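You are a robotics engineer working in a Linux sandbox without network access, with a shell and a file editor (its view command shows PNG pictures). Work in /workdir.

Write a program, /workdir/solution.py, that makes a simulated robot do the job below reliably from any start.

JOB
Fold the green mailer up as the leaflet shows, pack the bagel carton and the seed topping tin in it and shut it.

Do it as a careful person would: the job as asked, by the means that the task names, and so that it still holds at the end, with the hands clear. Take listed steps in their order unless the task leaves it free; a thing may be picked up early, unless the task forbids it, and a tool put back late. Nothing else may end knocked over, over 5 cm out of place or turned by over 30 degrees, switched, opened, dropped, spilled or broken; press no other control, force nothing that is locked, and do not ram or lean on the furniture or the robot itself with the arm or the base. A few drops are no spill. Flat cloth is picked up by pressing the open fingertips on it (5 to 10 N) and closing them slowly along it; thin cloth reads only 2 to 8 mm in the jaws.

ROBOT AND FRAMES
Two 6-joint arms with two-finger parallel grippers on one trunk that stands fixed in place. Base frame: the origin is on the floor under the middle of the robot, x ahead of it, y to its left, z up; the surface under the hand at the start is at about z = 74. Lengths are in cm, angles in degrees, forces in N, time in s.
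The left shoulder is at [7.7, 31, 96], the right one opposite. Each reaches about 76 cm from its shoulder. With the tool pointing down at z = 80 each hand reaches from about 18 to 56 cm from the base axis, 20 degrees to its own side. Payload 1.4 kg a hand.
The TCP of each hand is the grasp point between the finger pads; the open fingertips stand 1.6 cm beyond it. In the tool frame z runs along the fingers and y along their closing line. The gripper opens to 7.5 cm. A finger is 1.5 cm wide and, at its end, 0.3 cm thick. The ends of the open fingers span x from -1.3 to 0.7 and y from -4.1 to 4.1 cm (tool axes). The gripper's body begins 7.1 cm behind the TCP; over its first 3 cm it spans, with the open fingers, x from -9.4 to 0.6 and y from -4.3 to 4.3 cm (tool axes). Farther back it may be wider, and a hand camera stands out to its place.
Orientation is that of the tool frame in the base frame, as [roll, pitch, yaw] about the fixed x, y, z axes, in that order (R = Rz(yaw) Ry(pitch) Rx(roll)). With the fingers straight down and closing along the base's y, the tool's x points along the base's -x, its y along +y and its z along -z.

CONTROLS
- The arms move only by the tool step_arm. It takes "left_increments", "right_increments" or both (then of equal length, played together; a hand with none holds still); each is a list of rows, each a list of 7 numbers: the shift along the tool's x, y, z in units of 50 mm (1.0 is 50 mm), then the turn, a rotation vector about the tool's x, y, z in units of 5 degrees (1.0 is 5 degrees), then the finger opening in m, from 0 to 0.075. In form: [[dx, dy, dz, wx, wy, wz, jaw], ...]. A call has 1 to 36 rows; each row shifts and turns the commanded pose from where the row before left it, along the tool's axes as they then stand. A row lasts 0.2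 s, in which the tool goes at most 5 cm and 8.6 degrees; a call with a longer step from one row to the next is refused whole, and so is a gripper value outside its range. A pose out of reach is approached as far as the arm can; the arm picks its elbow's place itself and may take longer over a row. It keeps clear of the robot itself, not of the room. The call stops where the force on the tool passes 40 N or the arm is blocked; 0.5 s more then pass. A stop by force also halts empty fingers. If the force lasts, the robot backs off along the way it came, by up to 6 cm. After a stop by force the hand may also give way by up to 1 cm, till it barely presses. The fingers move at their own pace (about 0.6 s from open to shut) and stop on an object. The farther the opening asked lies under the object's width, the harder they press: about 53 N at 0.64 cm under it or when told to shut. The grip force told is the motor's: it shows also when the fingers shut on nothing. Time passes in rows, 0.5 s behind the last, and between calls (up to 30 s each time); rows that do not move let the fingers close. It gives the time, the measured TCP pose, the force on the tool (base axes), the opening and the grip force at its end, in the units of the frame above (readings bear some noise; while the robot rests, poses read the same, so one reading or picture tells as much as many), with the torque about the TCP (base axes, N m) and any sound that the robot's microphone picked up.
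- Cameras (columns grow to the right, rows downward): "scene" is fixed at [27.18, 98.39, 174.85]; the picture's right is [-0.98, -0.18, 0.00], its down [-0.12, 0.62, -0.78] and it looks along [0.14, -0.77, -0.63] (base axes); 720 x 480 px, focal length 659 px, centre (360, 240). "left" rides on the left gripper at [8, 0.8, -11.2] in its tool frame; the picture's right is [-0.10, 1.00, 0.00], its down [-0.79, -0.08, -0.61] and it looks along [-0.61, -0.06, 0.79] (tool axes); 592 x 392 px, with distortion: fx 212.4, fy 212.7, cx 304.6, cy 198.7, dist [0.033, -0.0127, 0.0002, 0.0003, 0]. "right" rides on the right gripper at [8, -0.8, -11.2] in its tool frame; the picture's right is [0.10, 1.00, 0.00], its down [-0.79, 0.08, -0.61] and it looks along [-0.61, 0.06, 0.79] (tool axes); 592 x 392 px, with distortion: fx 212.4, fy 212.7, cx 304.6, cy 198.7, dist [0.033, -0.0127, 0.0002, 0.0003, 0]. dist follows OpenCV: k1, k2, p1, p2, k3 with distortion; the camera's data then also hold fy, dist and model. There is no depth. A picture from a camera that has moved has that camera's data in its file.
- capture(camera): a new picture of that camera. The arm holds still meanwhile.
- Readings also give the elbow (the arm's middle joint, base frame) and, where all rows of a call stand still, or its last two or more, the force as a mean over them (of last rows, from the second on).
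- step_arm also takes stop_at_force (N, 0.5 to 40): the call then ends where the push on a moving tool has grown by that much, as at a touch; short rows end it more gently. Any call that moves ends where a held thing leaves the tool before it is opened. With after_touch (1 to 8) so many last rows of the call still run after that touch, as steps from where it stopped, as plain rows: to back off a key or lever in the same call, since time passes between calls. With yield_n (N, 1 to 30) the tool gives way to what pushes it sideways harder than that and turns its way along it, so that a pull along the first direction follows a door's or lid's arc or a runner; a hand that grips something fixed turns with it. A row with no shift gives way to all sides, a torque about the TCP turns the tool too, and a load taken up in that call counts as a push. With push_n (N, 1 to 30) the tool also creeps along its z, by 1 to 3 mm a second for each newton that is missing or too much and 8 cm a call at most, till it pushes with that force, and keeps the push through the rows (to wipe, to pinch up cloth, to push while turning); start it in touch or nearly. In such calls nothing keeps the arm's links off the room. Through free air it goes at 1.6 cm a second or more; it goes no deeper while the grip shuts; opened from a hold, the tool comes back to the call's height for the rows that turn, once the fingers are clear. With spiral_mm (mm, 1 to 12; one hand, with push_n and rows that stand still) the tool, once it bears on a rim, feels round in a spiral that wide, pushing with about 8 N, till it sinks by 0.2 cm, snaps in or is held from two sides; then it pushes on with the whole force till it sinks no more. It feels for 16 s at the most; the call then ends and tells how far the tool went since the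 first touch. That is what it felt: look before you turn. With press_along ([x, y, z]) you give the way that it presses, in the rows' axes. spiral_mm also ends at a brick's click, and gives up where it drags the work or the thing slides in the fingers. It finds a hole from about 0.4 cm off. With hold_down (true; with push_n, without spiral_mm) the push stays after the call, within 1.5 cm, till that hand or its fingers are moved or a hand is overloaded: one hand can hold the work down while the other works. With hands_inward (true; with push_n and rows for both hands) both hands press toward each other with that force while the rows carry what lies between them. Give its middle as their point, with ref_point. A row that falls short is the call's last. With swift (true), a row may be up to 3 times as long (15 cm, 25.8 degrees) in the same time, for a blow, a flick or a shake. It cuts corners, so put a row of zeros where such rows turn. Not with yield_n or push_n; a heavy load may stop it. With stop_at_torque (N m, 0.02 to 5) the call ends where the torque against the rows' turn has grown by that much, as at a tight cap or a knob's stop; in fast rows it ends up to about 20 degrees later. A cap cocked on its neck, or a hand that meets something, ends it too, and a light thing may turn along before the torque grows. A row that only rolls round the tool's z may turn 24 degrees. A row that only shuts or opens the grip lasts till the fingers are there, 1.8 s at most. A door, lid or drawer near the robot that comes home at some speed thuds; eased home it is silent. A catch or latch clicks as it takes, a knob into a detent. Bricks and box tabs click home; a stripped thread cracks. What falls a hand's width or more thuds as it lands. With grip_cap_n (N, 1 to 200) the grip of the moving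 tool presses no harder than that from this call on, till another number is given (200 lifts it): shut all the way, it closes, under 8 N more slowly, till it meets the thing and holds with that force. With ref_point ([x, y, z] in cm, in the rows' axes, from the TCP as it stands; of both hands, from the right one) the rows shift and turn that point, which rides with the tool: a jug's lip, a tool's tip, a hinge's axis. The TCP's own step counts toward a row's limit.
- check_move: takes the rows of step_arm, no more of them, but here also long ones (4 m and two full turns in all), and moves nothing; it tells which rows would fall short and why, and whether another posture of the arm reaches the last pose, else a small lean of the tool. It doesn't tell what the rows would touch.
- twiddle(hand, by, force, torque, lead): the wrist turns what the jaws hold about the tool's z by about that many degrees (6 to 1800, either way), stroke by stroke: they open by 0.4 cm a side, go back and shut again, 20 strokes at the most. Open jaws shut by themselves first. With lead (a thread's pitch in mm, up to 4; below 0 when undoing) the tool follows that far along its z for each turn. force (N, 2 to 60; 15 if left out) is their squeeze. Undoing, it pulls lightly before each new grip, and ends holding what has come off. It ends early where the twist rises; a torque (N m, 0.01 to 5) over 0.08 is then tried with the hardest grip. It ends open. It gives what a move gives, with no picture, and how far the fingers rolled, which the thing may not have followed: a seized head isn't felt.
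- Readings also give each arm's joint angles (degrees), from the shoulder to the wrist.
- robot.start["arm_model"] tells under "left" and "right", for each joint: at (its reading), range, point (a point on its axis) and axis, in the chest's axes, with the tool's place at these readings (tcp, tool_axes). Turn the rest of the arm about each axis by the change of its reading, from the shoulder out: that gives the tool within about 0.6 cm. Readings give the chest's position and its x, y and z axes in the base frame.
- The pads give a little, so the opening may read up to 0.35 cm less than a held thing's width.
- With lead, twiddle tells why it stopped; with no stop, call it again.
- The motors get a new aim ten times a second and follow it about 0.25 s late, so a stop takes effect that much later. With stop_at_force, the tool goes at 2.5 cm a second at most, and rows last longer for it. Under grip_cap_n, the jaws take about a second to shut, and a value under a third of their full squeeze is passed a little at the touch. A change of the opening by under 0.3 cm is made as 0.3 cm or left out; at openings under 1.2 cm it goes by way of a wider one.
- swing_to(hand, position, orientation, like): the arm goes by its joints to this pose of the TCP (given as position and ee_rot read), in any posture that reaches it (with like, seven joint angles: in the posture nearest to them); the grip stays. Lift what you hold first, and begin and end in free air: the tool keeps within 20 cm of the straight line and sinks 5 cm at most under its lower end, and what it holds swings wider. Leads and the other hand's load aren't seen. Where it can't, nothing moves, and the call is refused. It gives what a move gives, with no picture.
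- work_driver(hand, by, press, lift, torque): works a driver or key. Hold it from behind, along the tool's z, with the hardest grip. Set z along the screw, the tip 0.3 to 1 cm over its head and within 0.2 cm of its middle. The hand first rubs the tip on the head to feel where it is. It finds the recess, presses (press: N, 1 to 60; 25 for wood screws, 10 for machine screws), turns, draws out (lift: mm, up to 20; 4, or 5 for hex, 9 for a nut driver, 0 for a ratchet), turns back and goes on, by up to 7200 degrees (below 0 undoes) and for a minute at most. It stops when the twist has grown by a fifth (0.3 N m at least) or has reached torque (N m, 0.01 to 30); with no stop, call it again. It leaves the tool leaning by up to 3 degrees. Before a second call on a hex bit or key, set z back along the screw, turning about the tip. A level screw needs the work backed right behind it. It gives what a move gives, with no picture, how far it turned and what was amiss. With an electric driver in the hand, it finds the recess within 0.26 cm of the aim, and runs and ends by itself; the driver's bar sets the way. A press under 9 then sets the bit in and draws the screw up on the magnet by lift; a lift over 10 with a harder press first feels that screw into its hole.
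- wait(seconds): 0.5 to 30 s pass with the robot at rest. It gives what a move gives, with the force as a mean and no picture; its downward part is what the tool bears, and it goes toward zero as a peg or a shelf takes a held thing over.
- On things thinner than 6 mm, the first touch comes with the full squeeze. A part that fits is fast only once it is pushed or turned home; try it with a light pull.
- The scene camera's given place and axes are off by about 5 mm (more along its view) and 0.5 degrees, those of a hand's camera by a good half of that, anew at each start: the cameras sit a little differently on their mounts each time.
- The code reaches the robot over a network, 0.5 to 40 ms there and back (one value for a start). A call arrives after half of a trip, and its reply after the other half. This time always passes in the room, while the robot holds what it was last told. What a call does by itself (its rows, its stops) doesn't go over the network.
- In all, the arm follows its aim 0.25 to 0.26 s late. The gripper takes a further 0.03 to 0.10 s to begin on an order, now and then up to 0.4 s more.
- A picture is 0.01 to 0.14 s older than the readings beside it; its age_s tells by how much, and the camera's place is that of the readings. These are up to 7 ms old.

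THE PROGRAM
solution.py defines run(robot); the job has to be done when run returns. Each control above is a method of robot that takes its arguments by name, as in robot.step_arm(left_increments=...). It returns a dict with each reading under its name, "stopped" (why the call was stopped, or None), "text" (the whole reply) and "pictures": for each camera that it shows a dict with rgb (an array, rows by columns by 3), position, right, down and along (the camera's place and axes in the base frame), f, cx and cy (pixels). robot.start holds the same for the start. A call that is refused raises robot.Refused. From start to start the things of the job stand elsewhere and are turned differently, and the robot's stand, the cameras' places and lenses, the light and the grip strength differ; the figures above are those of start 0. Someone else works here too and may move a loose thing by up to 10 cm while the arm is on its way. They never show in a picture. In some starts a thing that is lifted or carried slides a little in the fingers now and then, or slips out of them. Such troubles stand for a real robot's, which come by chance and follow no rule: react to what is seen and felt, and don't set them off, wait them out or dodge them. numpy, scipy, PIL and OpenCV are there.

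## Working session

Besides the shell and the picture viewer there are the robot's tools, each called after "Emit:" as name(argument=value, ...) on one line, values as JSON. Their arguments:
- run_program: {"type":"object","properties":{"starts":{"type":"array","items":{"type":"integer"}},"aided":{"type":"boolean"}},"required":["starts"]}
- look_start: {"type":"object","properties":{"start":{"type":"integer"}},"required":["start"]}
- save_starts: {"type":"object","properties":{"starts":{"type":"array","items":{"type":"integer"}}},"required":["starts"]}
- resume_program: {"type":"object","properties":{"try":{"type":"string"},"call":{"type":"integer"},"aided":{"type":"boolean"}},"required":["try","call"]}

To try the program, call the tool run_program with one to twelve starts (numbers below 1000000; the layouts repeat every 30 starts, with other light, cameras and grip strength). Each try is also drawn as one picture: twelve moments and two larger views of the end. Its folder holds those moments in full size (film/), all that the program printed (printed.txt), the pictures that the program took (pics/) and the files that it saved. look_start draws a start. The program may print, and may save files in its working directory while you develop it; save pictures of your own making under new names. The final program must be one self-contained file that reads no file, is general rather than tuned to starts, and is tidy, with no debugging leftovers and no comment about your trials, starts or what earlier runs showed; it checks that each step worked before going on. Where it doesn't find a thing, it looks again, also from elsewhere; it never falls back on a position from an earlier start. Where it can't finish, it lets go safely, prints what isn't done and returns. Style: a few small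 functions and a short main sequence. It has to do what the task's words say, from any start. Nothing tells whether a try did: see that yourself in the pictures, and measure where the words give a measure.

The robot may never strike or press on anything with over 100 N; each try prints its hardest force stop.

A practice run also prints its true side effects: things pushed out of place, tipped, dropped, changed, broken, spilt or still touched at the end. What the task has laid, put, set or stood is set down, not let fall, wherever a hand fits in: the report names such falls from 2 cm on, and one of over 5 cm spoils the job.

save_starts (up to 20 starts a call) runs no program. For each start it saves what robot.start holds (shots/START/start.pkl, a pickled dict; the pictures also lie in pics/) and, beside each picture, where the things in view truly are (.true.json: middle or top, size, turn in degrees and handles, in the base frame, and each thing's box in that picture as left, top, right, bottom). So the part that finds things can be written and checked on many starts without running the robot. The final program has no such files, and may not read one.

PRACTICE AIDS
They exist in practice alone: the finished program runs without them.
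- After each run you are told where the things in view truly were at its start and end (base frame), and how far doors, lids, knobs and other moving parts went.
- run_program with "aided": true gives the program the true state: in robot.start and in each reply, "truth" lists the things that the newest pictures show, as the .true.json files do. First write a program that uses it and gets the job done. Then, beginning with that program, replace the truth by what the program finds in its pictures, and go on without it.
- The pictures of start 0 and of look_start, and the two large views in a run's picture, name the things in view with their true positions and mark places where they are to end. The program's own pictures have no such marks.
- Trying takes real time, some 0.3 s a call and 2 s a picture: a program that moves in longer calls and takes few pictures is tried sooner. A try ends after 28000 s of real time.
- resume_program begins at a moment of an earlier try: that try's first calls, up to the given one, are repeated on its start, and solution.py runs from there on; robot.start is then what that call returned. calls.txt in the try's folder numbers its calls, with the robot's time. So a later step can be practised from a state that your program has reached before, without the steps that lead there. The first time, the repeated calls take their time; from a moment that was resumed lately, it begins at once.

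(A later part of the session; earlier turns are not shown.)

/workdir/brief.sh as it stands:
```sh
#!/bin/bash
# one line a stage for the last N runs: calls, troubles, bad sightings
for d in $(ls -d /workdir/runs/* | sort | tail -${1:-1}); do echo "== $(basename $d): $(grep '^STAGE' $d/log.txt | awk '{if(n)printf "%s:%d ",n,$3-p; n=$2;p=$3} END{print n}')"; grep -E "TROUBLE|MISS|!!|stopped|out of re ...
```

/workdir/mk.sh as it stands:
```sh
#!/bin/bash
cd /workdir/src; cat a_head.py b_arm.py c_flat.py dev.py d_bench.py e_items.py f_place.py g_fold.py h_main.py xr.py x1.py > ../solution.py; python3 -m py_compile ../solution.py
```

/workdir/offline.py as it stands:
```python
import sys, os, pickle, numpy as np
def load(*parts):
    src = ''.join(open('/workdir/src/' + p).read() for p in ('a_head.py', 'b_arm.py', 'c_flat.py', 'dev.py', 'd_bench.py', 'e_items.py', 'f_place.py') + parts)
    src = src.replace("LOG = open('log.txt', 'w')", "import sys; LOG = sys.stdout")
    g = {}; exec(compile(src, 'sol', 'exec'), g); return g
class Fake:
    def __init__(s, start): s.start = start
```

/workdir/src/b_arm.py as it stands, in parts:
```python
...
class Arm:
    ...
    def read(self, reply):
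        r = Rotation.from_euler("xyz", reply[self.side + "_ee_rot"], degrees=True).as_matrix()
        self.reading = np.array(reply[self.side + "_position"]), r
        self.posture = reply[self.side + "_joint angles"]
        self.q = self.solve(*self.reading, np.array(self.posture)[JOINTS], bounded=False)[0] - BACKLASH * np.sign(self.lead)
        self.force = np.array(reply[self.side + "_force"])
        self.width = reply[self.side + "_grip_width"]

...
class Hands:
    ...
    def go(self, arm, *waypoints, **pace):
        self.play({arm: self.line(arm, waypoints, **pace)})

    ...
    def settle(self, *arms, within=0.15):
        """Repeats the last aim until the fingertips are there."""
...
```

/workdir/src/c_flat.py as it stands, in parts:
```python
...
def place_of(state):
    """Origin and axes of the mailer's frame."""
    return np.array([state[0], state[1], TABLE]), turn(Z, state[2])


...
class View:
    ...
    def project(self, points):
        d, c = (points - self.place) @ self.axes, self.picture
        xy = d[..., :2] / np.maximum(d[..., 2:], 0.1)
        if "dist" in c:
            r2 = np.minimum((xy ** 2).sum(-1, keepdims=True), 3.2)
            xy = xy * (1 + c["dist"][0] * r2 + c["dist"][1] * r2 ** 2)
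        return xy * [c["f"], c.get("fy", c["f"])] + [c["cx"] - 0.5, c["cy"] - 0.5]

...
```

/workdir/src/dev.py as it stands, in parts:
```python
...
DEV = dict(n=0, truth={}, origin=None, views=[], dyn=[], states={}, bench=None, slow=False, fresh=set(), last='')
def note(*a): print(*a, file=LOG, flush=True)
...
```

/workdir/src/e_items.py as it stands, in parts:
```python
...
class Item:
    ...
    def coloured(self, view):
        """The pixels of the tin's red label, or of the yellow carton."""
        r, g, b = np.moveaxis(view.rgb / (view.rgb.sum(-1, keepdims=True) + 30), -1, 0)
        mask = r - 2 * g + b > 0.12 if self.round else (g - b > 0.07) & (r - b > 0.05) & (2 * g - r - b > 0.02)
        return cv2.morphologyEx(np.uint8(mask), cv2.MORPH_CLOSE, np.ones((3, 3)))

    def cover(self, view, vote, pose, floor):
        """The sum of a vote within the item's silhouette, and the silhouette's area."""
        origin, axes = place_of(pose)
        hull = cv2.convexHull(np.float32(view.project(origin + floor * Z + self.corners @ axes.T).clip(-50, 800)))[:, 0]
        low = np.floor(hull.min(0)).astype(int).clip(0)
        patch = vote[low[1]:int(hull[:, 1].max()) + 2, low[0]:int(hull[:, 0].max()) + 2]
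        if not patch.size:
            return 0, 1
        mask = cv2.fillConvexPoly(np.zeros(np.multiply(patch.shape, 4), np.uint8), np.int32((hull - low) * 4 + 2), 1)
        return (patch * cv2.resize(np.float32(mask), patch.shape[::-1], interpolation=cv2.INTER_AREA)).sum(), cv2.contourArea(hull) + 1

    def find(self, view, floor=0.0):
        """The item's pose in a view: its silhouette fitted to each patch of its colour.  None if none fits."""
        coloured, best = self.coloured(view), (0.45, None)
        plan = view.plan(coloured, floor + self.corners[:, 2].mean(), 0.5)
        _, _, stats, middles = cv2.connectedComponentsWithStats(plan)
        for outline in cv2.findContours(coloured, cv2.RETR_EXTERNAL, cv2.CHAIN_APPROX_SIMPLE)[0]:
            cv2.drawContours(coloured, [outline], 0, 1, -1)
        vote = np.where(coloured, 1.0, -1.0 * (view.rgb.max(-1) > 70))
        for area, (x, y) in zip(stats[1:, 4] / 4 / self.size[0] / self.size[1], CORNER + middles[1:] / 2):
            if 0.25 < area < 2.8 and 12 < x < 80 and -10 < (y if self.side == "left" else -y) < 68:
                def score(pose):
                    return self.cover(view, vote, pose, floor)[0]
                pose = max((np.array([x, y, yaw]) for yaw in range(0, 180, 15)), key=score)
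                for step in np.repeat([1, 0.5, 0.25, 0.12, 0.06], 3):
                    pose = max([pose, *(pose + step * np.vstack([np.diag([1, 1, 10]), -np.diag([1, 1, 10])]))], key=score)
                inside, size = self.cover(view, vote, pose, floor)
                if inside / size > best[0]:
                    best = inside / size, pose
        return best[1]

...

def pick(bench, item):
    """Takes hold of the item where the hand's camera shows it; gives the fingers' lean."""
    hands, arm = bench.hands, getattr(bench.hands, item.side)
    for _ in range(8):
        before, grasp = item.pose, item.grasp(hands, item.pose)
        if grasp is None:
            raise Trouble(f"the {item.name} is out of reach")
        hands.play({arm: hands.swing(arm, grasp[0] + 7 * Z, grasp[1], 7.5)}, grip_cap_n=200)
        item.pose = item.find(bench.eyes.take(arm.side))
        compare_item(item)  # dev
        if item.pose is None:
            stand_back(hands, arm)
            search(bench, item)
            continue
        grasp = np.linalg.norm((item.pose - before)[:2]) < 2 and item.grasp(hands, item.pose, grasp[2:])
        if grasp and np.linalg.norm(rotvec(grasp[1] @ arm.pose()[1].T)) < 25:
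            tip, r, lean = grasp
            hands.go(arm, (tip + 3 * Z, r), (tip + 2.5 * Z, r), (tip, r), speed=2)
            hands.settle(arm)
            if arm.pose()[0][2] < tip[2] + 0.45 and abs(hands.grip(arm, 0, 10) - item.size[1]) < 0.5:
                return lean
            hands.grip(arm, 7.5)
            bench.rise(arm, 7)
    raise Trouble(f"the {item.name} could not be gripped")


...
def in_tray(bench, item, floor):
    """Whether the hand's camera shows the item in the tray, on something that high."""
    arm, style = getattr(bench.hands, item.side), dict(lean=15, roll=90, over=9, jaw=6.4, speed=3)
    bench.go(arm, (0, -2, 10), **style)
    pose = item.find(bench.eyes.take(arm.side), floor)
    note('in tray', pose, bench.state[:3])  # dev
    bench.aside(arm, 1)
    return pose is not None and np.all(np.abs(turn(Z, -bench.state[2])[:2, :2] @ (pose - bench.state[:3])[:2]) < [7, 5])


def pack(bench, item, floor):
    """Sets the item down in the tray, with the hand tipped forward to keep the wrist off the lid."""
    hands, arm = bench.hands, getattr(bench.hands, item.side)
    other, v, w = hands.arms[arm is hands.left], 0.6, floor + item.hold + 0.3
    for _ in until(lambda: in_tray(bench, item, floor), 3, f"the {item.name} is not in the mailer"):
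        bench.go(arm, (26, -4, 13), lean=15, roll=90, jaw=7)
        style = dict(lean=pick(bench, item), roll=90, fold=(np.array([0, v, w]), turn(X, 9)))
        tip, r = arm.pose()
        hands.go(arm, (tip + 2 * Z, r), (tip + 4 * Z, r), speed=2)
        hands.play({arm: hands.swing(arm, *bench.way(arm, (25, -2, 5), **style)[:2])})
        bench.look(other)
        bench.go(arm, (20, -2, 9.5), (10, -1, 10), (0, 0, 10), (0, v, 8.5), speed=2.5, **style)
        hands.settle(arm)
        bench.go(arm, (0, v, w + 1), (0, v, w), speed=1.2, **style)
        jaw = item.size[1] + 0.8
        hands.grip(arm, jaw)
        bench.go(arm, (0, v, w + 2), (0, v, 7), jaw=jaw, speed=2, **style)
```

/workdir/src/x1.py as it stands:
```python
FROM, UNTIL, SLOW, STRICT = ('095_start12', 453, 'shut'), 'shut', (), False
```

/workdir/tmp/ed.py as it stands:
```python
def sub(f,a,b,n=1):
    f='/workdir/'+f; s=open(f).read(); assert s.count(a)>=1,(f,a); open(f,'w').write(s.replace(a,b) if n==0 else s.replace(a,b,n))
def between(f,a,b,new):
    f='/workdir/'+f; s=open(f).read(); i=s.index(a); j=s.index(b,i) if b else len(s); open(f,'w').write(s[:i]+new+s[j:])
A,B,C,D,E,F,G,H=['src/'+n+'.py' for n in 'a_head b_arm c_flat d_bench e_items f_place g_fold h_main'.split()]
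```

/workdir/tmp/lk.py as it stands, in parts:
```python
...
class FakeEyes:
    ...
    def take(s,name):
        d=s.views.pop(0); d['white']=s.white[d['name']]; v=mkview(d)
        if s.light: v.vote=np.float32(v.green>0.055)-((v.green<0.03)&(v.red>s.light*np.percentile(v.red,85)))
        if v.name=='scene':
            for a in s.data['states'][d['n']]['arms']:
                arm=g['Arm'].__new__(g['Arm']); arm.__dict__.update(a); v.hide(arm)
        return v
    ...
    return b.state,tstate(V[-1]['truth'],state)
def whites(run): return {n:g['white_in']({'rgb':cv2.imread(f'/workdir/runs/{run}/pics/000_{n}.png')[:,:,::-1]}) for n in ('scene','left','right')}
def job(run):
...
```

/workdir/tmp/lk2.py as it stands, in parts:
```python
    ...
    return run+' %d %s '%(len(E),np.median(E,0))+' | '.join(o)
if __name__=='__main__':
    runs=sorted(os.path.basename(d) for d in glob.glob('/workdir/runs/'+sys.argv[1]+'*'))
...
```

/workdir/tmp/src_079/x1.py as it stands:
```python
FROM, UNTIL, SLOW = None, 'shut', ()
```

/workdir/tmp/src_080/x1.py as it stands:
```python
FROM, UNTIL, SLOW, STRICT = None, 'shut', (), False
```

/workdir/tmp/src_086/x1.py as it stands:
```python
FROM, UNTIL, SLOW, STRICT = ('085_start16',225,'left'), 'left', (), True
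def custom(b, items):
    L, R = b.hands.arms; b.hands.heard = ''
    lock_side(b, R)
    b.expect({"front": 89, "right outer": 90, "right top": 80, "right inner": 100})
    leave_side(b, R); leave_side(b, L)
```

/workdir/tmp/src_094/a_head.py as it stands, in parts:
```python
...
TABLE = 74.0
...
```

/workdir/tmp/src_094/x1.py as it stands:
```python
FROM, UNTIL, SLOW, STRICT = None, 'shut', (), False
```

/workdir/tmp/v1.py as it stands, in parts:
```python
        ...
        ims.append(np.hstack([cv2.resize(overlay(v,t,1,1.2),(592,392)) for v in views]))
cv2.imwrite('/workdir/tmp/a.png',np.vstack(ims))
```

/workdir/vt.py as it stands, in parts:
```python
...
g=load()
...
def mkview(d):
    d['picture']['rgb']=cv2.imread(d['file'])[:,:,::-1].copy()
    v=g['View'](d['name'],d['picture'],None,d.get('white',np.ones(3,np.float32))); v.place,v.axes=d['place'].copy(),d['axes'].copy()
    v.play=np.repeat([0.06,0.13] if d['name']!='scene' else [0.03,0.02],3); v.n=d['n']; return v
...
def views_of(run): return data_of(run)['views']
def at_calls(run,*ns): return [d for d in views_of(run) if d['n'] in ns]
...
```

```bash
cd /workdir && grep -v more $(ls -d runs/* | tail -1)/log.txt | cut -c1-200 | sed -e 's/  */ /g' | head -70
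```

```text
STAGE shut 453
 SEE (47.1 -0.9 -85.1) err (-0.09 0.02 -0.10) 389 lid=49/44 tuck=15/38 
457 L(-8.8 -0.5 7.2) e(-0.1 -0.0 -0.1) F(0 4 1) j0.0/40 
458 L(-9.0 -0.7 6.4) e(-0.3 -0.2 -0.3) F(-1 -1 18) j0.0/40 
459 scene M(47.2 -0.9 -85)
 SEE (47.1 -0.9 -85.2) err (-0.12 -0.02 -0.18) 219 lid=49/44 tuck=15/38 
461 R(2.1 -5.9 17.8) e(0.1 0.1 -0.3) F(6 -6 -1) j7.2/0 
462 R(2.4 -2.5 12.1) e(0.4 -0.4 0.5) F(2 -6 4) j6.9/3 bw=89 l=41 tf=40 
463 R(2.4 -2.0 12.3) e(0.4 -0.6 1.4) F(4 -12 7) j7.0/5 bw=87 tf=39 
464 R(2.4 -2.0 12.2) e(0.4 -0.6 1.3) F(3 -5 12) j7.0/6 bw=86 
465 R(2.3 -1.9 12.1) e(0.3 -0.5 1.1) F(1 -6 13) j7.0/8 bw=85 l=43 tf=40 
466 R(1.9 0.6 10.5) e(-0.1 1.4 -0.0) F(-1 1 1) j6.9/2 M(47.3 -1.0 -85 tilt1) bw=88 l=30 liw=98 lwt=81 tf=46 stopped in row 1 (right hand): the held thing left the tool; the commanded pose is now the 
467 R(1.8 0.4 10.3) e(-0.2 1.2 -0.2) F(-1 6 7) j7.0/4 M(47.3 -0.9 -85) tf=45 
468 R(1.7 0.2 10.3) e(-0.3 0.9 -0.2) F(-0 5 6) j7.0/6 M(47.3 -0.9 -86) tf=44 
469 R(1.6 0.7 10.9) e(-0.4 2.7 0.5) F(-2 7 7) j4.9/47 M(46.0 -0.9 -87) bw=91 l=10 tf=68 
470 R(1.6 -0.6 11.0) e(-0.4 1.4 0.6) F(-3 8 11) j4.9/52 M(44.5 -1.1 -87) l=8 
471 R(1.5 -1.4 11.0) e(-0.5 0.6 0.7) F(-2 3 14) j4.9/51 M(43.8 -1.2 -87) l=6 
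472 R(1.7 -2.7 10.9) e(-0.3 -0.8 0.3) F(1 6 14) j4.8/48 M(42.8 -1.1 -90) l=9 tf=66 
473 R(1.7 -2.7 10.9) e(-0.3 -0.8 0.4) F(4 -1 15) j4.8/48 
474 R(1.8 -2.6 10.9) e(-0.2 -0.7 0.4) F(4 -3 15) j4.8/46 tf=65 
475 R(2.3 -3.3 10.6) e(0.3 -1.3 -0.2) F(-0 2 15) j4.5/24 l=18 tf=60 
476 R(2.5 -2.9 10.7) e(0.5 -0.9 -0.2) F(5 -8 13) j4.5/24 bw=89 l=21 
477 R(2.4 -2.5 10.8) e(0.4 -0.5 -0.1) F(3 -4 13) j4.5/22 M(42.8 -1.1 -90 tilt1) bw=87 l=24 tf=59 
478 R(2.6 -2.7 10.4) e(0.6 -0.7 -0.6) F(-3 1 10) j4.5/22 M(42.8 -1.1 -90 tilt2) l=31 
479 R(2.6 -2.6 10.5) e(0.6 -0.6 -0.5) F(3 -5 7) j4.5/22 l=30 
480 R(2.6 -2.5 10.5) e(0.6 -0.5 -0.5) F(6 -7 7) j4.5/21 M(42.9 -1.1 -90 tilt2) 
481 R(2.4 -2.6 10.2) e(0.4 -0.3 -0.6) F(1 -1 5) j4.5/20 M(43.1 -1.1 -89 tilt3) l=37 
482 R(2.4 -2.5 10.2) e(0.4 -0.2 -0.5) F(4 -4 4) j4.5/20 M(43.1 -1.1 -88 tilt3) 
483 R(2.2 -2.0 10.7) e(0.2 0.3 -0.1) F(-0 -0 1) j4.2/0 M(44.2 -0.6 -87) bw=89 l=34 llw=103 tf=54 stopped in row 1 (right hand): the held thing left the tool; the commanded pose is now the measured on
484 R(0.9 -1.9 10.1) e(-1.1 0.7 0.5) F(1 -1 8) j4.3/5 M(44.8 0.0 -87) l=39 llw=112 tf=53 
485 R(1.0 -2.0 10.1) e(-1.0 0.6 0.5) F(-6 2 5) j4.3/6 tf=52 
486 R(1.0 -2.1 10.0) e(-1.0 0.5 0.4) F(-2 2 5) j4.3/7 
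487 R(1.0 -1.3 9.7) e(-1.0 1.5 1.5) F(3 -6 10) j4.3/9 M(45.0 0.1 -88 tilt8) l=47 llw=106 tf=51 
488 R(1.0 -1.6 9.4) e(-1.0 1.2 1.2) F(-4 1 13) j4.4/13 M(45.0 0.1 -88 tilt9) l=49 tf=49 
489 R(0.7 -0.6 10.5) e(-1.3 2.3 2.3) F(-0 0 2) j4.2/0 M(46.3 0.3 -88) l=38 tf=50 stopped in row 1 (right hand): the arm was blocked; the commanded pose is now the measured one 
TROUBLE an arm was stopped 489
490 L(-8.7 -0.1 6.8) e(0.0 -0.0 0.0) F(-0 -0 0) j0.0/41 M(46.4 0.3 -88) l=39 tf=48 stopped in row 1 (right hand): the held thing left the tool; the commanded pose is now the measured one 
491 L(-8.8 -0.1 18.7) e(-0.1 0.0 -0.1) F(0 -0 -4) j0.0/40 M(46.9 -0.2 -89) bw=90 llw=103 tf=44 
492 R(1.0 -0.5 10.5) e(0.2 -0.1 -0.2) F(3 -3 2) j4.2/0 l=40 llw=102 
493 R(0.9 -0.5 10.5) e(0.1 -0.1 -0.2) F(-1 1 0) j5.0/0 
494 R(1.2 -1.0 21.7) e(0.3 -0.5 -0.8) F(1 -0 -4) j5.0/0 l=20 tf=31 
495 L(-8.8 -0.2 19.4) e(0.0 -0.1 -0.4) F(0 -1 -3) j0.0/40 
496 L(-19.2 0.6 13.7) e(-0.1 -0.0 -0.3) F(2 8 -0) j7.0/0 
497 anchor left [-0.19 -0.19 -0.54] [ 1. 0.52 -0.15]
498 R(1.4 -1.1 22.2) e(0.1 -0.2 -0.6) F(0 -1 -3) j5.0/0 l=24 
499 R(19.0 -3.0 13.5) e(0.1 -0.4 -0.5) F(-0 -4 -1) j7.1/0 l=31 tf=33 
500 anchor right [-0.15 -0.06 -0.07] [ 0.09 0.13 -0.53]
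502 left rfe=90
 SEE (46.8 -0.1 -88.6) err (-0.13 0.08 0.42) 411 lid=49/31 tuck=15/33 
 SEE (46.8 -0.1 -88.6) err (-0.13 0.07 0.44) 408 lid=33/31 tuck=17/33 
507 L(-8.9 -1.0 7.3) e(-0.2 -0.5 0.0) F(-1 -1 2) j0.0/36 bw=90 
508 L(-8.7 -0.7 7.5) e(-0.0 -0.2 0.3) F(-0 1 -0) j0.0/36 
509 L(-8.7 -0.6 7.5) e(-0.0 -0.1 0.2) F(-1 -5 1) j0.0/37 
510 L(-8.7 -0.5 7.5) e(0.0 0.0 0.2) F(-1 -6 0) j0.0/37 
511 L(-8.9 -0.5 6.4) e(-0.2 0.0 -0.3) F(0 -4 15) j0.0/36 
 SEE (46.8 -0.2 -88.7) err (-0.11 0.02 0.32) 256 tuck=17/33 
514 R(2.3 -3.1 21.8) e(0.3 -0.4 -0.0) F(5 -5 -4) j7.1/0 riw=101 
515 R(2.5 -1.2 13.7) e(0.5 -0.8 -0.9) F(1 -4 -0) j7.1/0 row=90 
516 R(2.7 -0.4 12.6) e(0.7 -0.6 -1.1) F(5 -9 -2) j7.1/0 l=29 tf=34 
517 R(1.9 0.8 13.2) e(-0.1 0.6 -0.5) F(4 -3 -3) j7.1/0 l=25 
518 R(1.8 0.3 13.3) e(-0.2 0.2 -0.4) F(4 -4 -2) j7.1/0 
519 R(1.6 1.1 13.4) e(-0.4 0.4 0.2) F(2 -6 -0) j7.1/0 l=24 
520 R(2.1 0.7 12.9) e(0.1 0.1 -0.2) F(0 -3 0) j7.1/0 
521 R(2.0 0.9 13.1) e(-0.0 1.5 0.2) F(-4 9 1) j4.1/2 M(46.8 -0.2 -89) l=22 tf=23 
522 R(2.0 -0.1 12.9) e(-0.0 0.5 -0.0) F(-1 7 2) j4.2/3 M(46.8 -0.2 -90) bw=91 l=27 lwt=82 tf=10 
523 R(2.0 -0.8 12.4) e(0.0 -0.3 -0.7) F(-4 9 -0) j4.1/2 M(46.7 -0.2 -90) l=33 
524 R(2.1 -0.8 12.7) e(0.1 -0.3 -0.4) F(1 0 -3) j4.1/1 l=32 tf=12 
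525 R(1.9 -0.8 13.1) e(-0.1 -0.2 -0.3) F(-4 4 -0) j4.4/0 l=30 tf=25 
526 R(1.8 -1.0 12.8) e(-0.2 0.5 0.6) F(-6 7 -1) j4.4/0 l=31 rfe=90 
```

```bash
cd /workdir && echo "FROM, UNTIL, SLOW, STRICT = ('095_start28', 336, 'carton'), 'shut', (), False" > src/x1.py && ./mk.sh
```

```text
(no output)
```

Emit:
resume_program(try="095_start28", call=336, aided=true)

```text
start 28: the program ran to its end; ended at 644 s after 176 calls; force stops 0; side effects: none; picture: runs/098_start28/film.png
truly, at the start (base frame, cm): green mailer middle [41.9, -17.9, 74.1], turned 34.0 degrees; bagel carton middle [31.2, 18.8, 75.1], turned -90.0 degrees; green mailer inside top [41.7, -17.6, 74.3], turned 34.0 degrees; seed topping tin middle [28.7, -48.7, 74.8], turned -67.0 degrees; green mailer tuck flap middle [27.6, 3.4, 74.1], turned to -0.0 degrees (shut 90.0, open 0.0); green mailer lid middle [32.2, -3.4, 74.1], turned to -0.0 degrees (shut 90.0, open 0.0); green mailer left lid wing middle [23.4, -9.3, 74.1], turned to 0.0 degrees (shut 90.0, open 0.0); green mailer right lid wing middle [40.9, 2.5, 74.1], turned to 0.0 degrees (shut 90.0, open 0.0); green mailer back wall middle [37.0, -10.6, 74.1], turned to -0.0 degrees (shut 90.0, open 0.0); green mailer left back ear middle [27.5, -17.1, 74.1], turned to 0.0 degrees (shut 90.0, open 0.0); green mailer left front ear middle [37.2, -31.5, 74.1], turned to -0.0 degrees (shut 90.0, open 0.0); green mailer left inner wall middle [25.8, -28.7, 74.1], turned to 0.0 degrees (shut 90.0, open 0.0); green mailer left wall top middle [28.6, -26.8, 74.1], turned to 0.0 degrees (shut 90.0, open 0.0); green mailer right back ear middle [46.6, -4.3, 74.1], turned to 0.0 degrees (shut 90.0, open 0.0); green mailer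 left outer wall middle [31.5, -24.9, 74.1], turned to -0.0 degrees (shut 90.0, open 0.0); green mailer front wall middle [46.8, -25.2, 74.1], turned to 0.0 degrees (shut 90.0, open 0.0)
truly, at the end (base frame, cm): green mailer right wall top middle [39.5, -8.7, 80.5], turned to 79.0 degrees (shut 90.0, open 0.0); green mailer left wall top middle [40.0, 9.3, 80.5], turned to 80.3 degrees (shut 90.0, open 0.0); green mailer left outer wall middle [40.0, 9.7, 77.3], turned to 89.6 degrees (shut 90.0, open 0.0); green mailer right outer wall middle [39.5, -9.0, 77.3], turned to 89.7 degrees (shut 90.0, open 0.0); green mailer left inner wall middle [40.0, 9.0, 77.5], turned to 98.9 degrees (shut 90.0, open 0.0); green mailer right inner wall middle [39.5, -8.3, 77.5], turned to 100.2 degrees (shut 90.0, open 0.0); green mailer lid middle [39.8, 0.3, 80.2], turned to 91.5 degrees (shut 90.0, open 0.0); green mailer tuck flap middle [34.4, 0.5, 77.2], turned to 88.1 degrees (shut 90.0, open 0.0); green mailer front wall middle [34.1, 0.5, 77.3], turned to 89.3 degrees (shut 90.0, open 0.0); leaflet middle [77.3, -26.4, 87.3], turned -83.0 degrees
truly, parts that move: green mailer tuck flap turns from 90 (shut) to 0 (open) degrees: -0 at the start, -0.1 to 115.2 on the way, 88.1 at the end; green mailer lid turns from 90 (shut) to 0 (open) degrees: -0 at the start, -21.1 to 91.5 on the way, 91.5 at the end; green mailer left lid wing turns from 90 (shut) to 0 (open) degrees: 0 at the start, 0 to 172 on the way, 139.7 at the end; green mailer right lid wing turns from 90 (shut) to 0 (open) degrees: 0 at the start, 0 to 172 on the way, 89.1 at the end; green mailer back wall turns from 90 (shut) to 0 (open) degrees: -0 at the start, -0.1 to 90.8 on the way, 90.2 at the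 end; green mailer left back ear turns from 90 (shut) to 0 (open) degrees: 0 at the start, 0 to 172 on the way, 89.5 at the end; green mailer left front ear turns from 90 (shut) to 0 (open) degrees: -0 at the start, -38.2 to 172 on the way, 89.5 at the end; green mailer left inner wall turns from 90 (shut) to 0 (open) degrees: 0 at the start, -0.1 to 103.6 on the way, 98.9 at the end
Trouble: the lid does not go home
Trouble: the lid does not go home
The mailer is folded, packed and shut.
```

```bash
cd /workdir && L=$(ls -d runs/* | tail -1)/log.txt; grep -v more $L | cut -c1-260 | sed -e 's/  */ /g' | sed -n '6,36p'; ./brief.sh 1; sed -n '/STAGE shut/,$p' $L | grep -E '^[0-9]+  L|SEE' | cut -c1-150
```

```text
340 L(-19.2 -1.3 13.9) e(-0.2 0.0 -0.1) F(1 4 0) j7.0/0 lbe=90 rbe=90 rfe=90 row=90 
341 L(-25.9 -4.1 12.9) e(0.1 -0.1 -0.1) F(0 -4 -1) j7.0/0 
343 L(-37.1 -4.6 7.7) e(0.1 -0.1 -0.2) F(0 3 3) j7.5/0 bw=89 fw=89 
344 left lfe=90
 ITEM bagel (33.8 38.0 0.0) (30.1 37.8 75.1 2.0)
346 L(-37.1 -5.8 0.8) e(0.1 -0.1 -0.1) F(1 0 2) j7.5/0 low=90 
347 L(-37.1 -5.8 0.8) e(0.1 -0.1 -0.1) F(2 -2 1) j7.5/0 
348 L(-37.1 -5.8 0.8) e(0.1 -0.1 -0.1) F(2 -1 0) j7.5/0 
349 L(-37.2 -5.7 0.9) e(-0.0 0.1 -0.0) F(0 -0 -3) j7.5/0 
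350 L(-37.2 -5.7 0.9) e(-0.0 0.1 0.0) F(0 -1 0) j5.5/6 
351 L(-37.2 -5.7 0.9) e(-0.0 0.1 0.0) F(-0 1 1) j5.5/6 
352 L(-37.3 -5.6 4.7) e(-0.1 0.0 -0.2) F(1 -1 -4) j5.5/6 
353 L(-25.0 -2.8 4.2) e(0.0 -0.2 -0.3) F(-1 0 0) j5.5/7 lbe=90 liw=99 
354 scene bw=89 fw=89
355 right lbe=90
 SEE (38.9 0.7 -90.9) err (-0.18 0.06 0.14) 336 
356 L(-0.0 -0.8 8.3) e(0.0 -0.3 -0.1) F(3 2 1) j5.5/7 
357 L(-0.0 -0.6 8.2) e(-0.0 -0.1 -0.2) F(3 0 1) j5.5/6 
358 L(-0.1 -0.6 8.2) e(-0.1 -0.1 -0.2) F(-0 -1 -3) j5.5/7 
359 L(-0.0 -0.4 8.3) e(-0.0 0.1 -0.1) F(0 0 -1) j5.5/6 
360 L(0.1 0.4 1.6) e(0.1 -0.2 0.1) F(0 -2 3) j5.5/7 M(39.0 0.7 -91) 
361 L(0.2 0.5 1.5) e(0.2 -0.1 0.1) F(1 0 2) j6.4/0 
362 L(-0.1 -0.4 6.7) e(-0.1 -0.1 -0.2) F(-1 1 -2) j6.4/0 
363 L(0.0 -2.1 9.9) e(0.0 -0.1 -0.1) F(4 5 -0) j6.4/0 
364 left lfe=90 rfe=90 riw=100
in tray [41.67 4.69 -8.1 ] [ 38.92 0.66 -90.86]
365 L(-0.1 -2.2 10.7) e(-0.1 -0.1 -0.2) F(-1 -1 -2) j6.4/0 
366 L(-18.8 -1.2 14.0) e(0.1 0.1 -0.0) F(3 7 0) j7.0/0 lbe=90 rfe=90 row=90 
STAGE tin 366
367 R(0.0 -2.2 9.8) e(-0.0 -0.2 -0.2) F(3 -4 -0) j6.3/0 bw=89 fw=89 
in tray None [ 38.92 0.66 -90.86]
== 098_start28: carton:30 tin:30 wings:30 shut:86 end
 SEE (38.8 1.7 -91.9) err (-0.20 0.39 2.11) 402 !!
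454 R(1.8 -3.1 8.2) e(-0.2 0.1 0.1) F(-1 0 0) j4.3/0 tf=100 stopped in row 4 (right hand): the held thing left the tool; the commanded pose is now the measured one 
TROUBLE the lid does not go home 470
TROUBLE the lid does not go home 490
Trouble: the lid does not go home
Trouble: the lid does not go home
The mailer is folded, packed and shut.
  SEE (39.6 0.6 -91.9) err (-0.11 0.12 0.15) 482 lid=1/0 tuck=2/-0 
430  L(-8.6 -0.6 7.2) e(0.1 -0.1 -0.1) F(-1 3 2) j0.0/43   
431  L(-8.6 -0.7 7.2) e(0.1 -0.2 -0.1) F(1 -5 0) j0.0/43   
432  L(-8.6 -0.7 7.2) e(0.1 -0.2 -0.1) F(1 -4 -2) j0.0/43   
433  L(-8.7 -0.7 7.2) e(0.0 -0.2 -0.1) F(1 -1 -3) j0.0/43   
434  L(-9.0 -0.6 6.3) e(-0.3 -0.1 -0.4) F(0 0 17) j0.0/43   
  SEE (39.6 0.6 -91.9) err (-0.11 0.09 0.12) 289  
455  L(-18.3 -1.4 11.5) e(-0.3 -0.4 -0.5) F(1 3 -3) j0.0/43   
460  L(-18.5 -1.6 12.2) e(-0.2 -0.3 -0.3) F(-1 1 -3) j0.0/43   
461  L(-19.2 -1.8 13.7) e(-0.3 -0.1 -0.3) F(-0 3 1) j7.0/0   
  SEE (39.6 0.7 -91.7) err (-0.15 0.15 0.28) 575 lid=75/76 tuck=106/100 
471  L(-18.9 -1.9 13.8) e(0.1 -0.0 0.0) F(1 5 0) j7.0/0 l=78 llw=106  
472  L(-18.9 -2.0 13.8) e(0.1 -0.1 -0.0) F(-0 4 -0) j7.5/0   
473  L(-18.9 -2.0 25.7) e(-0.0 -0.1 -0.1) F(-1 -5 -4) j7.5/0 llw=108 rlw=98  
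476  L(-18.9 -2.1 26.5) e(-0.0 -0.1 -0.2) F(-1 -3 -3) j7.5/0   
477  L(-18.9 -1.6 13.8) e(0.1 -0.0 -0.2) F(1 0 4) j7.2/0   
  SEE (39.6 0.6 -91.9) err (-0.16 0.06 0.06) 575 tuck=106/99 lw=100/109 rw=104/97 
  SEE (39.6 0.6 -91.9) err (-0.16 0.07 0.07) 586 lid=78/78 tuck=108/99 lw=100/109 rw=104/97 
491  L(-19.0 -1.7 13.6) e(0.1 0.0 -0.1) F(-0 0 2) j7.2/0 l=81 llw=117 rlw=90 tf=97  
492  L(-19.0 -1.8 13.3) e(0.0 -0.1 -0.4) F(1 -2 0) j7.5/0 M(39.7 0.3 -92) fw=89 l=92 llw=140 rlw=89 tf=88  
493  L(-19.0 -1.7 25.0) e(-0.0 0.0 -0.3) F(0 -7 -5) j7.5/0   
496  L(-19.1 -1.8 25.9) e(-0.1 -0.0 -0.2) F(-0 -4 -3) j7.5/0   
497  L(-19.1 -1.7 13.7) e(-0.2 -0.0 -0.3) F(-0 2 3) j7.2/0   
  SEE (39.6 0.4 -91.6) err (-0.14 0.15 0.38) 588 lid=78/92 tuck=108/88 lw=100/140 rw=104/89 
  SEE (39.6 0.5 -91.5) err (-0.10 0.19 0.50) 575 lid=86/92 tuck=108/88 lw=100/140 rw=104/89 
  SEE (39.6 0.5 -91.6) err (-0.12 0.18 0.41) 568 lid=91/92 tuck=108/88 lw=100/140 rw=104/89 
```

```bash
cd /workdir && cat > tmp/v2.py <<'E'
import sys; sys.path.insert(0,'/workdir')
from vt import *
def show(run,ns,out='/workdir/tmp/a.png',floors={}):
    ims=[]
    for d in at_calls(run,*ns):
        v=mkview(d); it=g['Item']('c',(11.8,5.6,2.2),'left') if d['name']=='left' else g['Item']('t',(5.4,5.4,1.7),'right')
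        fl=floors.get(d['n'],0); p=it.find(v,fl); im=np.clip(v.picture['rgb'][:,:,::-1]*1.3,0,255).astype(np.uint8); m=it.coloured(v)
        im[(cv2.dilate(m,np.ones((3,3)))-m)>0]=(255,0,0)
        if p is not None:
            o,a=g['place_of'](p); cv2.polylines(im,[np.int32(cv2.convexHull(np.float32(v.project(o+fl*g['Z']+it.corners@a.T))))],True,(0,0,255),1)
        print(d['n'],p); ims.append(im)
    cv2.imwrite(out,np.hstack(ims))
if __name__=='__main__': show(sys.argv[1],[int(x) for x in sys.argv[2:]])
E
python3 tmp/v2.py 098_start28 344 364; grep -A3 "ITEM seed\|in tray" runs/098_start28/log.txt | grep "ITEM\|in tray"
```

```text
344 [33.79 38.02  0.  ]
364 [40.83  4.78 -7.5 ]
in tray None [ 38.93   0.72 -90.89]
in tray [41.67  4.69 -8.1 ] [ 38.92   0.66 -90.86]
in tray None [ 38.92   0.66 -90.86]
  ITEM seed  (28.6 -48.9 45.0) (28.7 -48.7 74.8 -67.0)
in tray [39.15 -0.43 20.6 ] [ 38.8    0.98 -91.03]
```

View /workdir/tmp/a.png

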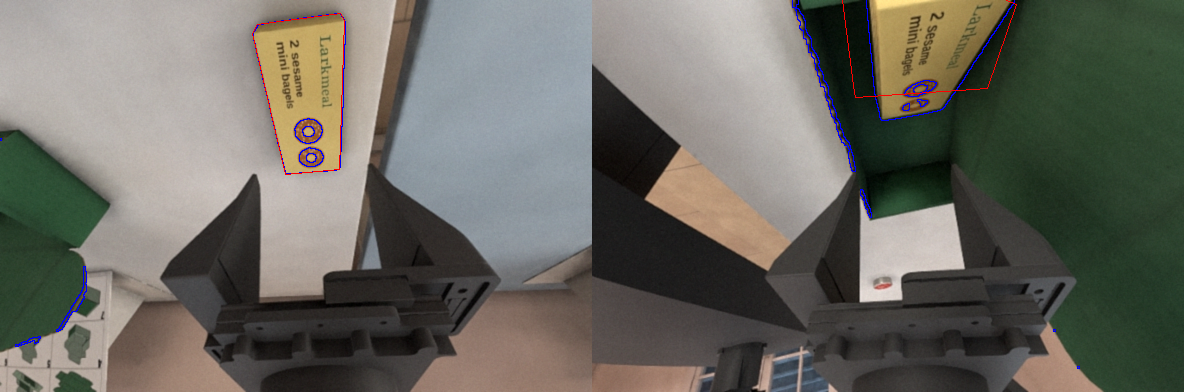

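```bash
cd /workdir/tmp && cat > p1.py <<'E'
from ed import *
sub(E,"        return cv2.morphologyEx(np.uint8(mask), cv2.MORPH_CLOSE, np.ones((3, 3)))",
"        mask = cv2.morphologyEx(np.uint8(mask), cv2.MORPH_CLOSE, np.ones((3, 3)))\n        return cv2.morphologyEx(mask, cv2.MORPH_OPEN, np.ones((3, 3)))")
sub(E,"-1.0 * (view.rgb.max(-1) > 70))","-1.0 * ((view.rgb.max(-1) > 70) | (view.vote > 0)))")
sub(E,'def pick(bench, item):','''def off_centre(bench, item):
    """How far the held item's middle lies from the fingertips, as the hand's camera shows it."""
    arm = getattr(bench.hands, item.side)
    tip = arm.pose()[0]
    pose = item.find(bench.eyes.take(arm.side), tip[2] - TABLE - item.hold)
    note('off centre', None if pose is None else pose[:2] - tip[:2], np.array(DEV['truth'].get(item.name, {'centre': tip})['centre']) - tip)  # dev
    return 0 * Z if pose is None else np.r_[pose[:2] - tip[:2], 0]


def pick(bench, item):''')
sub(E,'''< 0.5:
                return lean
''','''< 0.5:
                off = off_centre(bench, item)
                if np.linalg.norm(off) < 1.5:
                    return lean
                item.pose = item.pose + off
''')
sub(E,'''        hands.settle(arm)
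        bench.go(arm, (0, v, w + 1), (0, v, w), speed=1.2, **style)
''','''        u = np.clip(-arm.sign * off_centre(bench, item) @ place_of(bench.state)[1][:, 0], -3, 3)
        bench.go(arm, (u, v, 8.5), **style)
        hands.settle(arm)
        bench.go(arm, (u, v, w + 1), (u, v, w), speed=1.2, **style)
''')
sub(E,"bench.go(arm, (0, v, w + 2), (0, v, 7), jaw","bench.go(arm, (u, v, w + 2), (u, v, 7), jaw")
sub(E,"    note('in tray', pose, bench.state[:3])  # dev","    note('in tray', pose, bench.state[:3], DEV['truth'].get(item.name, {}).get('centre'))  # dev")
E
python3 p1.py && cd .. && ./mk.sh && cat > tmp/col4.py <<'E'
import sys; sys.path.insert(0,'/workdir'); sys.path.insert(0,'/workdir/tmp')
from vt import *
from lk import whites
from multiprocessing import Pool
cv2.setNumThreads(1)
def job(run):
    d='/workdir/runs/'+run; V=views_of(run); W=whites(run); res=[]
    lines=open(d+'/log.txt').read().split('\n'); st={l.split()[1]:int(l.split()[2]) for l in lines if l.startswith('STAGE')}
    for nm,size,side,a,b in (('bagel carton',(11.8,5.6,2.2),'left','carton','tin'),('seed topping tin',(5.4,5.4,1.7),'right','tin','wings')):
        for v in V:
            n=v['n']; t=v['truth'].get(nm)
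            if not t or v['name'] not in (side,'scene'): continue
            if not ((n<35 and v['name']=='scene') or 16<n<35 or (st.get(a,1e9)<n<=st.get(b,0) and v['name']==side)): continue
            v['white']=W[v['name']]; view=mkview(v); it=g['Item'](nm,size,side)
            px=view.project(np.array(t['centre'],float)); h,w=view.red.shape
            if not (20<px[0]<w-20 and 20<px[1]<h-20): continue
            p=it.find(view,t['centre'][2]-74-size[2]/2)
            res.append((nm[:3],v['name'],n>100 and t['centre'][2]>75.25,run,n,np.nan if p is None else np.linalg.norm(p[:2]-t['centre'][:2])))
    return res
if __name__=='__main__':
    runs=sorted(os.path.basename(d) for d in glob.glob('/workdir/runs/09[245]*'))
    with Pool(2) as p: R=sum(p.map(job,runs),[])
    for k in sorted({r[:3] for r in R}):
        e=np.array([r[5] for r in R if r[:3]==k]); print(k,len(e),'none',np.isnan(e).sum(),np.nanpercentile(e,[50,90,100]),[(r[3][:3]+r[3][9:],r[4],round(r[5],1)) for r in R if r[:3]==k and not r[5]<1.0][:14])
E
python3 tmp/col4.py
```

```text
('bag', 'left', False) 59 none 0 [0.22 0.36 0.66] []
('bag', 'left', True) 15 none 0 [0.25 0.39 0.44] []
('bag', 'scene', False) 73 none 27 [0.18 0.6  0.98] [('09212', 2, nan), ('09212', 16, nan), ('09213', 24, nan), ('09213', 30, nan), ('09219', 2, nan), ('09219', 16, nan), ('09421', 2, nan), ('09421', 16, nan), ('09422', 2, nan), ('09422', 16, nan), ('09423', 2, nan), ('09423', 16, nan), ('09423', 19, nan), ('09423', 22, nan)]
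('see', 'right', False) 40 none 2 [0.29 0.47 0.63] [('0959', 30, nan), ('0959', 33, nan)]
('see', 'right', True) 15 none 0 [0.27 0.5  0.56] []
('see', 'scene', False) 80 none 16 [0.3  0.87 1.88] [('09215', 2, nan), ('09215', 16, nan), ('09215', 26, nan), ('09215', 29, nan), ('09219', 2, np.float64(1.8)), ('09219', 27, nan), ('09423', 2, nan), ('09423', 16, nan), ('09423', 19, nan), ('09423', 22, nan), ('09423', 25, nan), ('09423', 28, nan), ('09423', 31, nan), ('09424', 2, np.float64(1.3))]
```

Emit:
resume_program(try="095_start28", call=336, aided=true)

```text
start 28: the program ran to its end; ended at 612 s after 154 calls; force stops 0; side effects: none; picture: runs/099_start28/film.png
truly, at the start (base frame, cm): green mailer middle [41.9, -17.9, 74.1], turned 34.0 degrees; bagel carton middle [31.2, 18.8, 75.1], turned -90.0 degrees; green mailer inside top [41.7, -17.6, 74.3], turned 34.0 degrees; seed topping tin middle [28.7, -48.7, 74.8], turned -67.0 degrees; green mailer tuck flap middle [27.6, 3.4, 74.1], turned to -0.0 degrees (shut 90.0, open 0.0); green mailer lid middle [32.2, -3.4, 74.1], turned to -0.0 degrees (shut 90.0, open 0.0); green mailer left lid wing middle [23.4, -9.3, 74.1], turned to 0.0 degrees (shut 90.0, open 0.0); green mailer right lid wing middle [40.9, 2.5, 74.1], turned to 0.0 degrees (shut 90.0, open 0.0); green mailer back wall middle [37.0, -10.6, 74.1], turned to -0.0 degrees (shut 90.0, open 0.0); green mailer left back ear middle [27.5, -17.1, 74.1], turned to 0.0 degrees (shut 90.0, open 0.0); green mailer left front ear middle [37.2, -31.5, 74.1], turned to -0.0 degrees (shut 90.0, open 0.0); green mailer left inner wall middle [25.8, -28.7, 74.1], turned to 0.0 degrees (shut 90.0, open 0.0); green mailer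 left wall top middle [28.6, -26.8, 74.1], turned to 0.0 degrees (shut 90.0, open 0.0); green mailer right back ear middle [46.6, -4.3, 74.1], turned to 0.0 degrees (shut 90.0, open 0.0); green mailer left outer wall middle [31.5, -24.9, 74.1], turned to -0.0 degrees (shut 90.0, open 0.0); green mailer front wall middle [46.8, -25.2, 74.1], turned to 0.0 degrees (shut 90.0, open 0.0)
truly, at the end (base frame, cm): green mailer right wall top middle [39.1, -8.7, 80.5], turned to 79.0 degrees (shut 90.0, open 0.0); green mailer left wall top middle [40.0, 9.3, 80.5], turned to 80.3 degrees (shut 90.0, open 0.0); green mailer right outer wall middle [39.1, -9.1, 77.3], turned to 89.7 degrees (shut 90.0, open 0.0); green mailer left outer wall middle [40.0, 9.6, 77.3], turned to 89.6 degrees (shut 90.0, open 0.0); green mailer right inner wall middle [39.2, -8.4, 77.5], turned to 100.2 degrees (shut 90.0, open 0.0); green mailer left inner wall middle [40.0, 8.9, 77.5], turned to 98.9 degrees (shut 90.0, open 0.0); green mailer lid middle [39.6, 0.3, 80.2], turned to 91.4 degrees (shut 90.0, open 0.0); green mailer front wall middle [33.9, 0.5, 77.3], turned to 89.3 degrees (shut 90.0, open 0.0); green mailer tuck flap middle [34.2, 0.5, 77.2], turned to 88.1 degrees (shut 90.0, open 0.0); green mailer back wall middle [45.2, 0.0, 77.3], turned to 91.0 degrees (shut 90.0, open 0.0); leaflet middle [77.3, -26.4, 87.3], turned -83.0 degrees
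truly, parts that move: green mailer tuck flap turns from 90 (shut) to 0 (open) degrees: -0 at the start, -0 to 115.2 on the way, 88.1 at the end; green mailer lid turns from 90 (shut) to 0 (open) degrees: -0 at the start, -23.5 to 91.5 on the way, 91.4 at the end; green mailer left lid wing turns from 90 (shut) to 0 (open) degrees: 0 at the start, 0 to 172 on the way, 102.3 at the end; green mailer right lid wing turns from 90 (shut) to 0 (open) degrees: 0 at the start, 0 to 172 on the way, 103.1 at the end; green mailer back wall turns from 90 (shut) to 0 (open) degrees: -0 at the start, -0 to 91 on the way, 91 at the end; green mailer left back ear turns from 90 (shut) to 0 (open) degrees: 0 at the start, 0 to 89.5 on the way, 89.5 at the end; green mailer left front ear turns from 90 (shut) to 0 (open) degrees: -0 at the start, -0 to 89.5 on the way, 89.5 at the end; green mailer left inner wall turns from 90 (shut) to 0 (open) degrees: 0 at the start, 0 to 99 on the way, 98.9 at the end
The mailer is folded, packed and shut.
```

```bash
cd /workdir && L=$(ls -d runs/* | tail -1)/log.txt; grep -E "ITEM|off centre|in tray|CHECK" $L | cut -c1-260 | sed -e 's/  */ /g'; ./brief.sh 1
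```

```text
in tray None [ 38.93 0.72 -90.89] [34.5, 37.6, 75.1]
 ITEM bagel (33.8 38.0 0.0) (30.2 37.8 75.1 1.0)
off centre [-4.57 0.08] [-5.93 -0.26 0.28]
355 CHECK [28.5 38.12 74.18] [ 0.21 -0. -0.98] left hand would fall short: row 2 (row 2: the arm would meet the robot's body; short by 0.8 cm and 0.0 degrees; no clear posture reaches the last pose from here; it does with the tool turned by [-10.0
356 CHECK [28.5 38.12 74.18] [ 0.34 -0. -0.94] left hand would fall short: row 2 (row 2: the arm would meet the robot's body; short by 2.5 cm and 2.0 degrees; no clear posture reaches the last pose from here; it does with the tool turned by [1.0, 
 ITEM bagel (27.4 38.4 0.6) (27.7 37.9 75.1 1.0)
off centre [-0.08 0.2 ] [ 0.06 -0.21 0.16]
off centre [0.06 0.25] [ 0.18 0.23 -0. ]
in tray [39.49 0.64 89.4 ] [ 38.91 0.68 -90.87] [39.6, 0.7, 75.4]
in tray None [ 38.91 0.68 -90.87] [28.7, -48.7, 74.8]
 ITEM seed (28.5 -48.8 18.0) (28.7 -48.7 74.8 -67.0)
off centre [ 0.5 -0.39] [ 0.47 -0.18 0.2 ]
off centre [0.1 0.49] [0.08 0.23 0.2 ]
in tray [39.34 1.01 -4.3 ] [ 38.9 0.85 -90.72] [39.3, 0.7, 77.3]
== 099_start28: carton:48 tin:33 wings:30 shut:43 end
The mailer is folded, packed and shut.
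```

```bash
cd /workdir && echo "FROM, UNTIL, SLOW, STRICT = None, 'shut', (), False" > src/x1.py && ./mk.sh && cp -r src tmp/src_099
```

```text
(no output)
```

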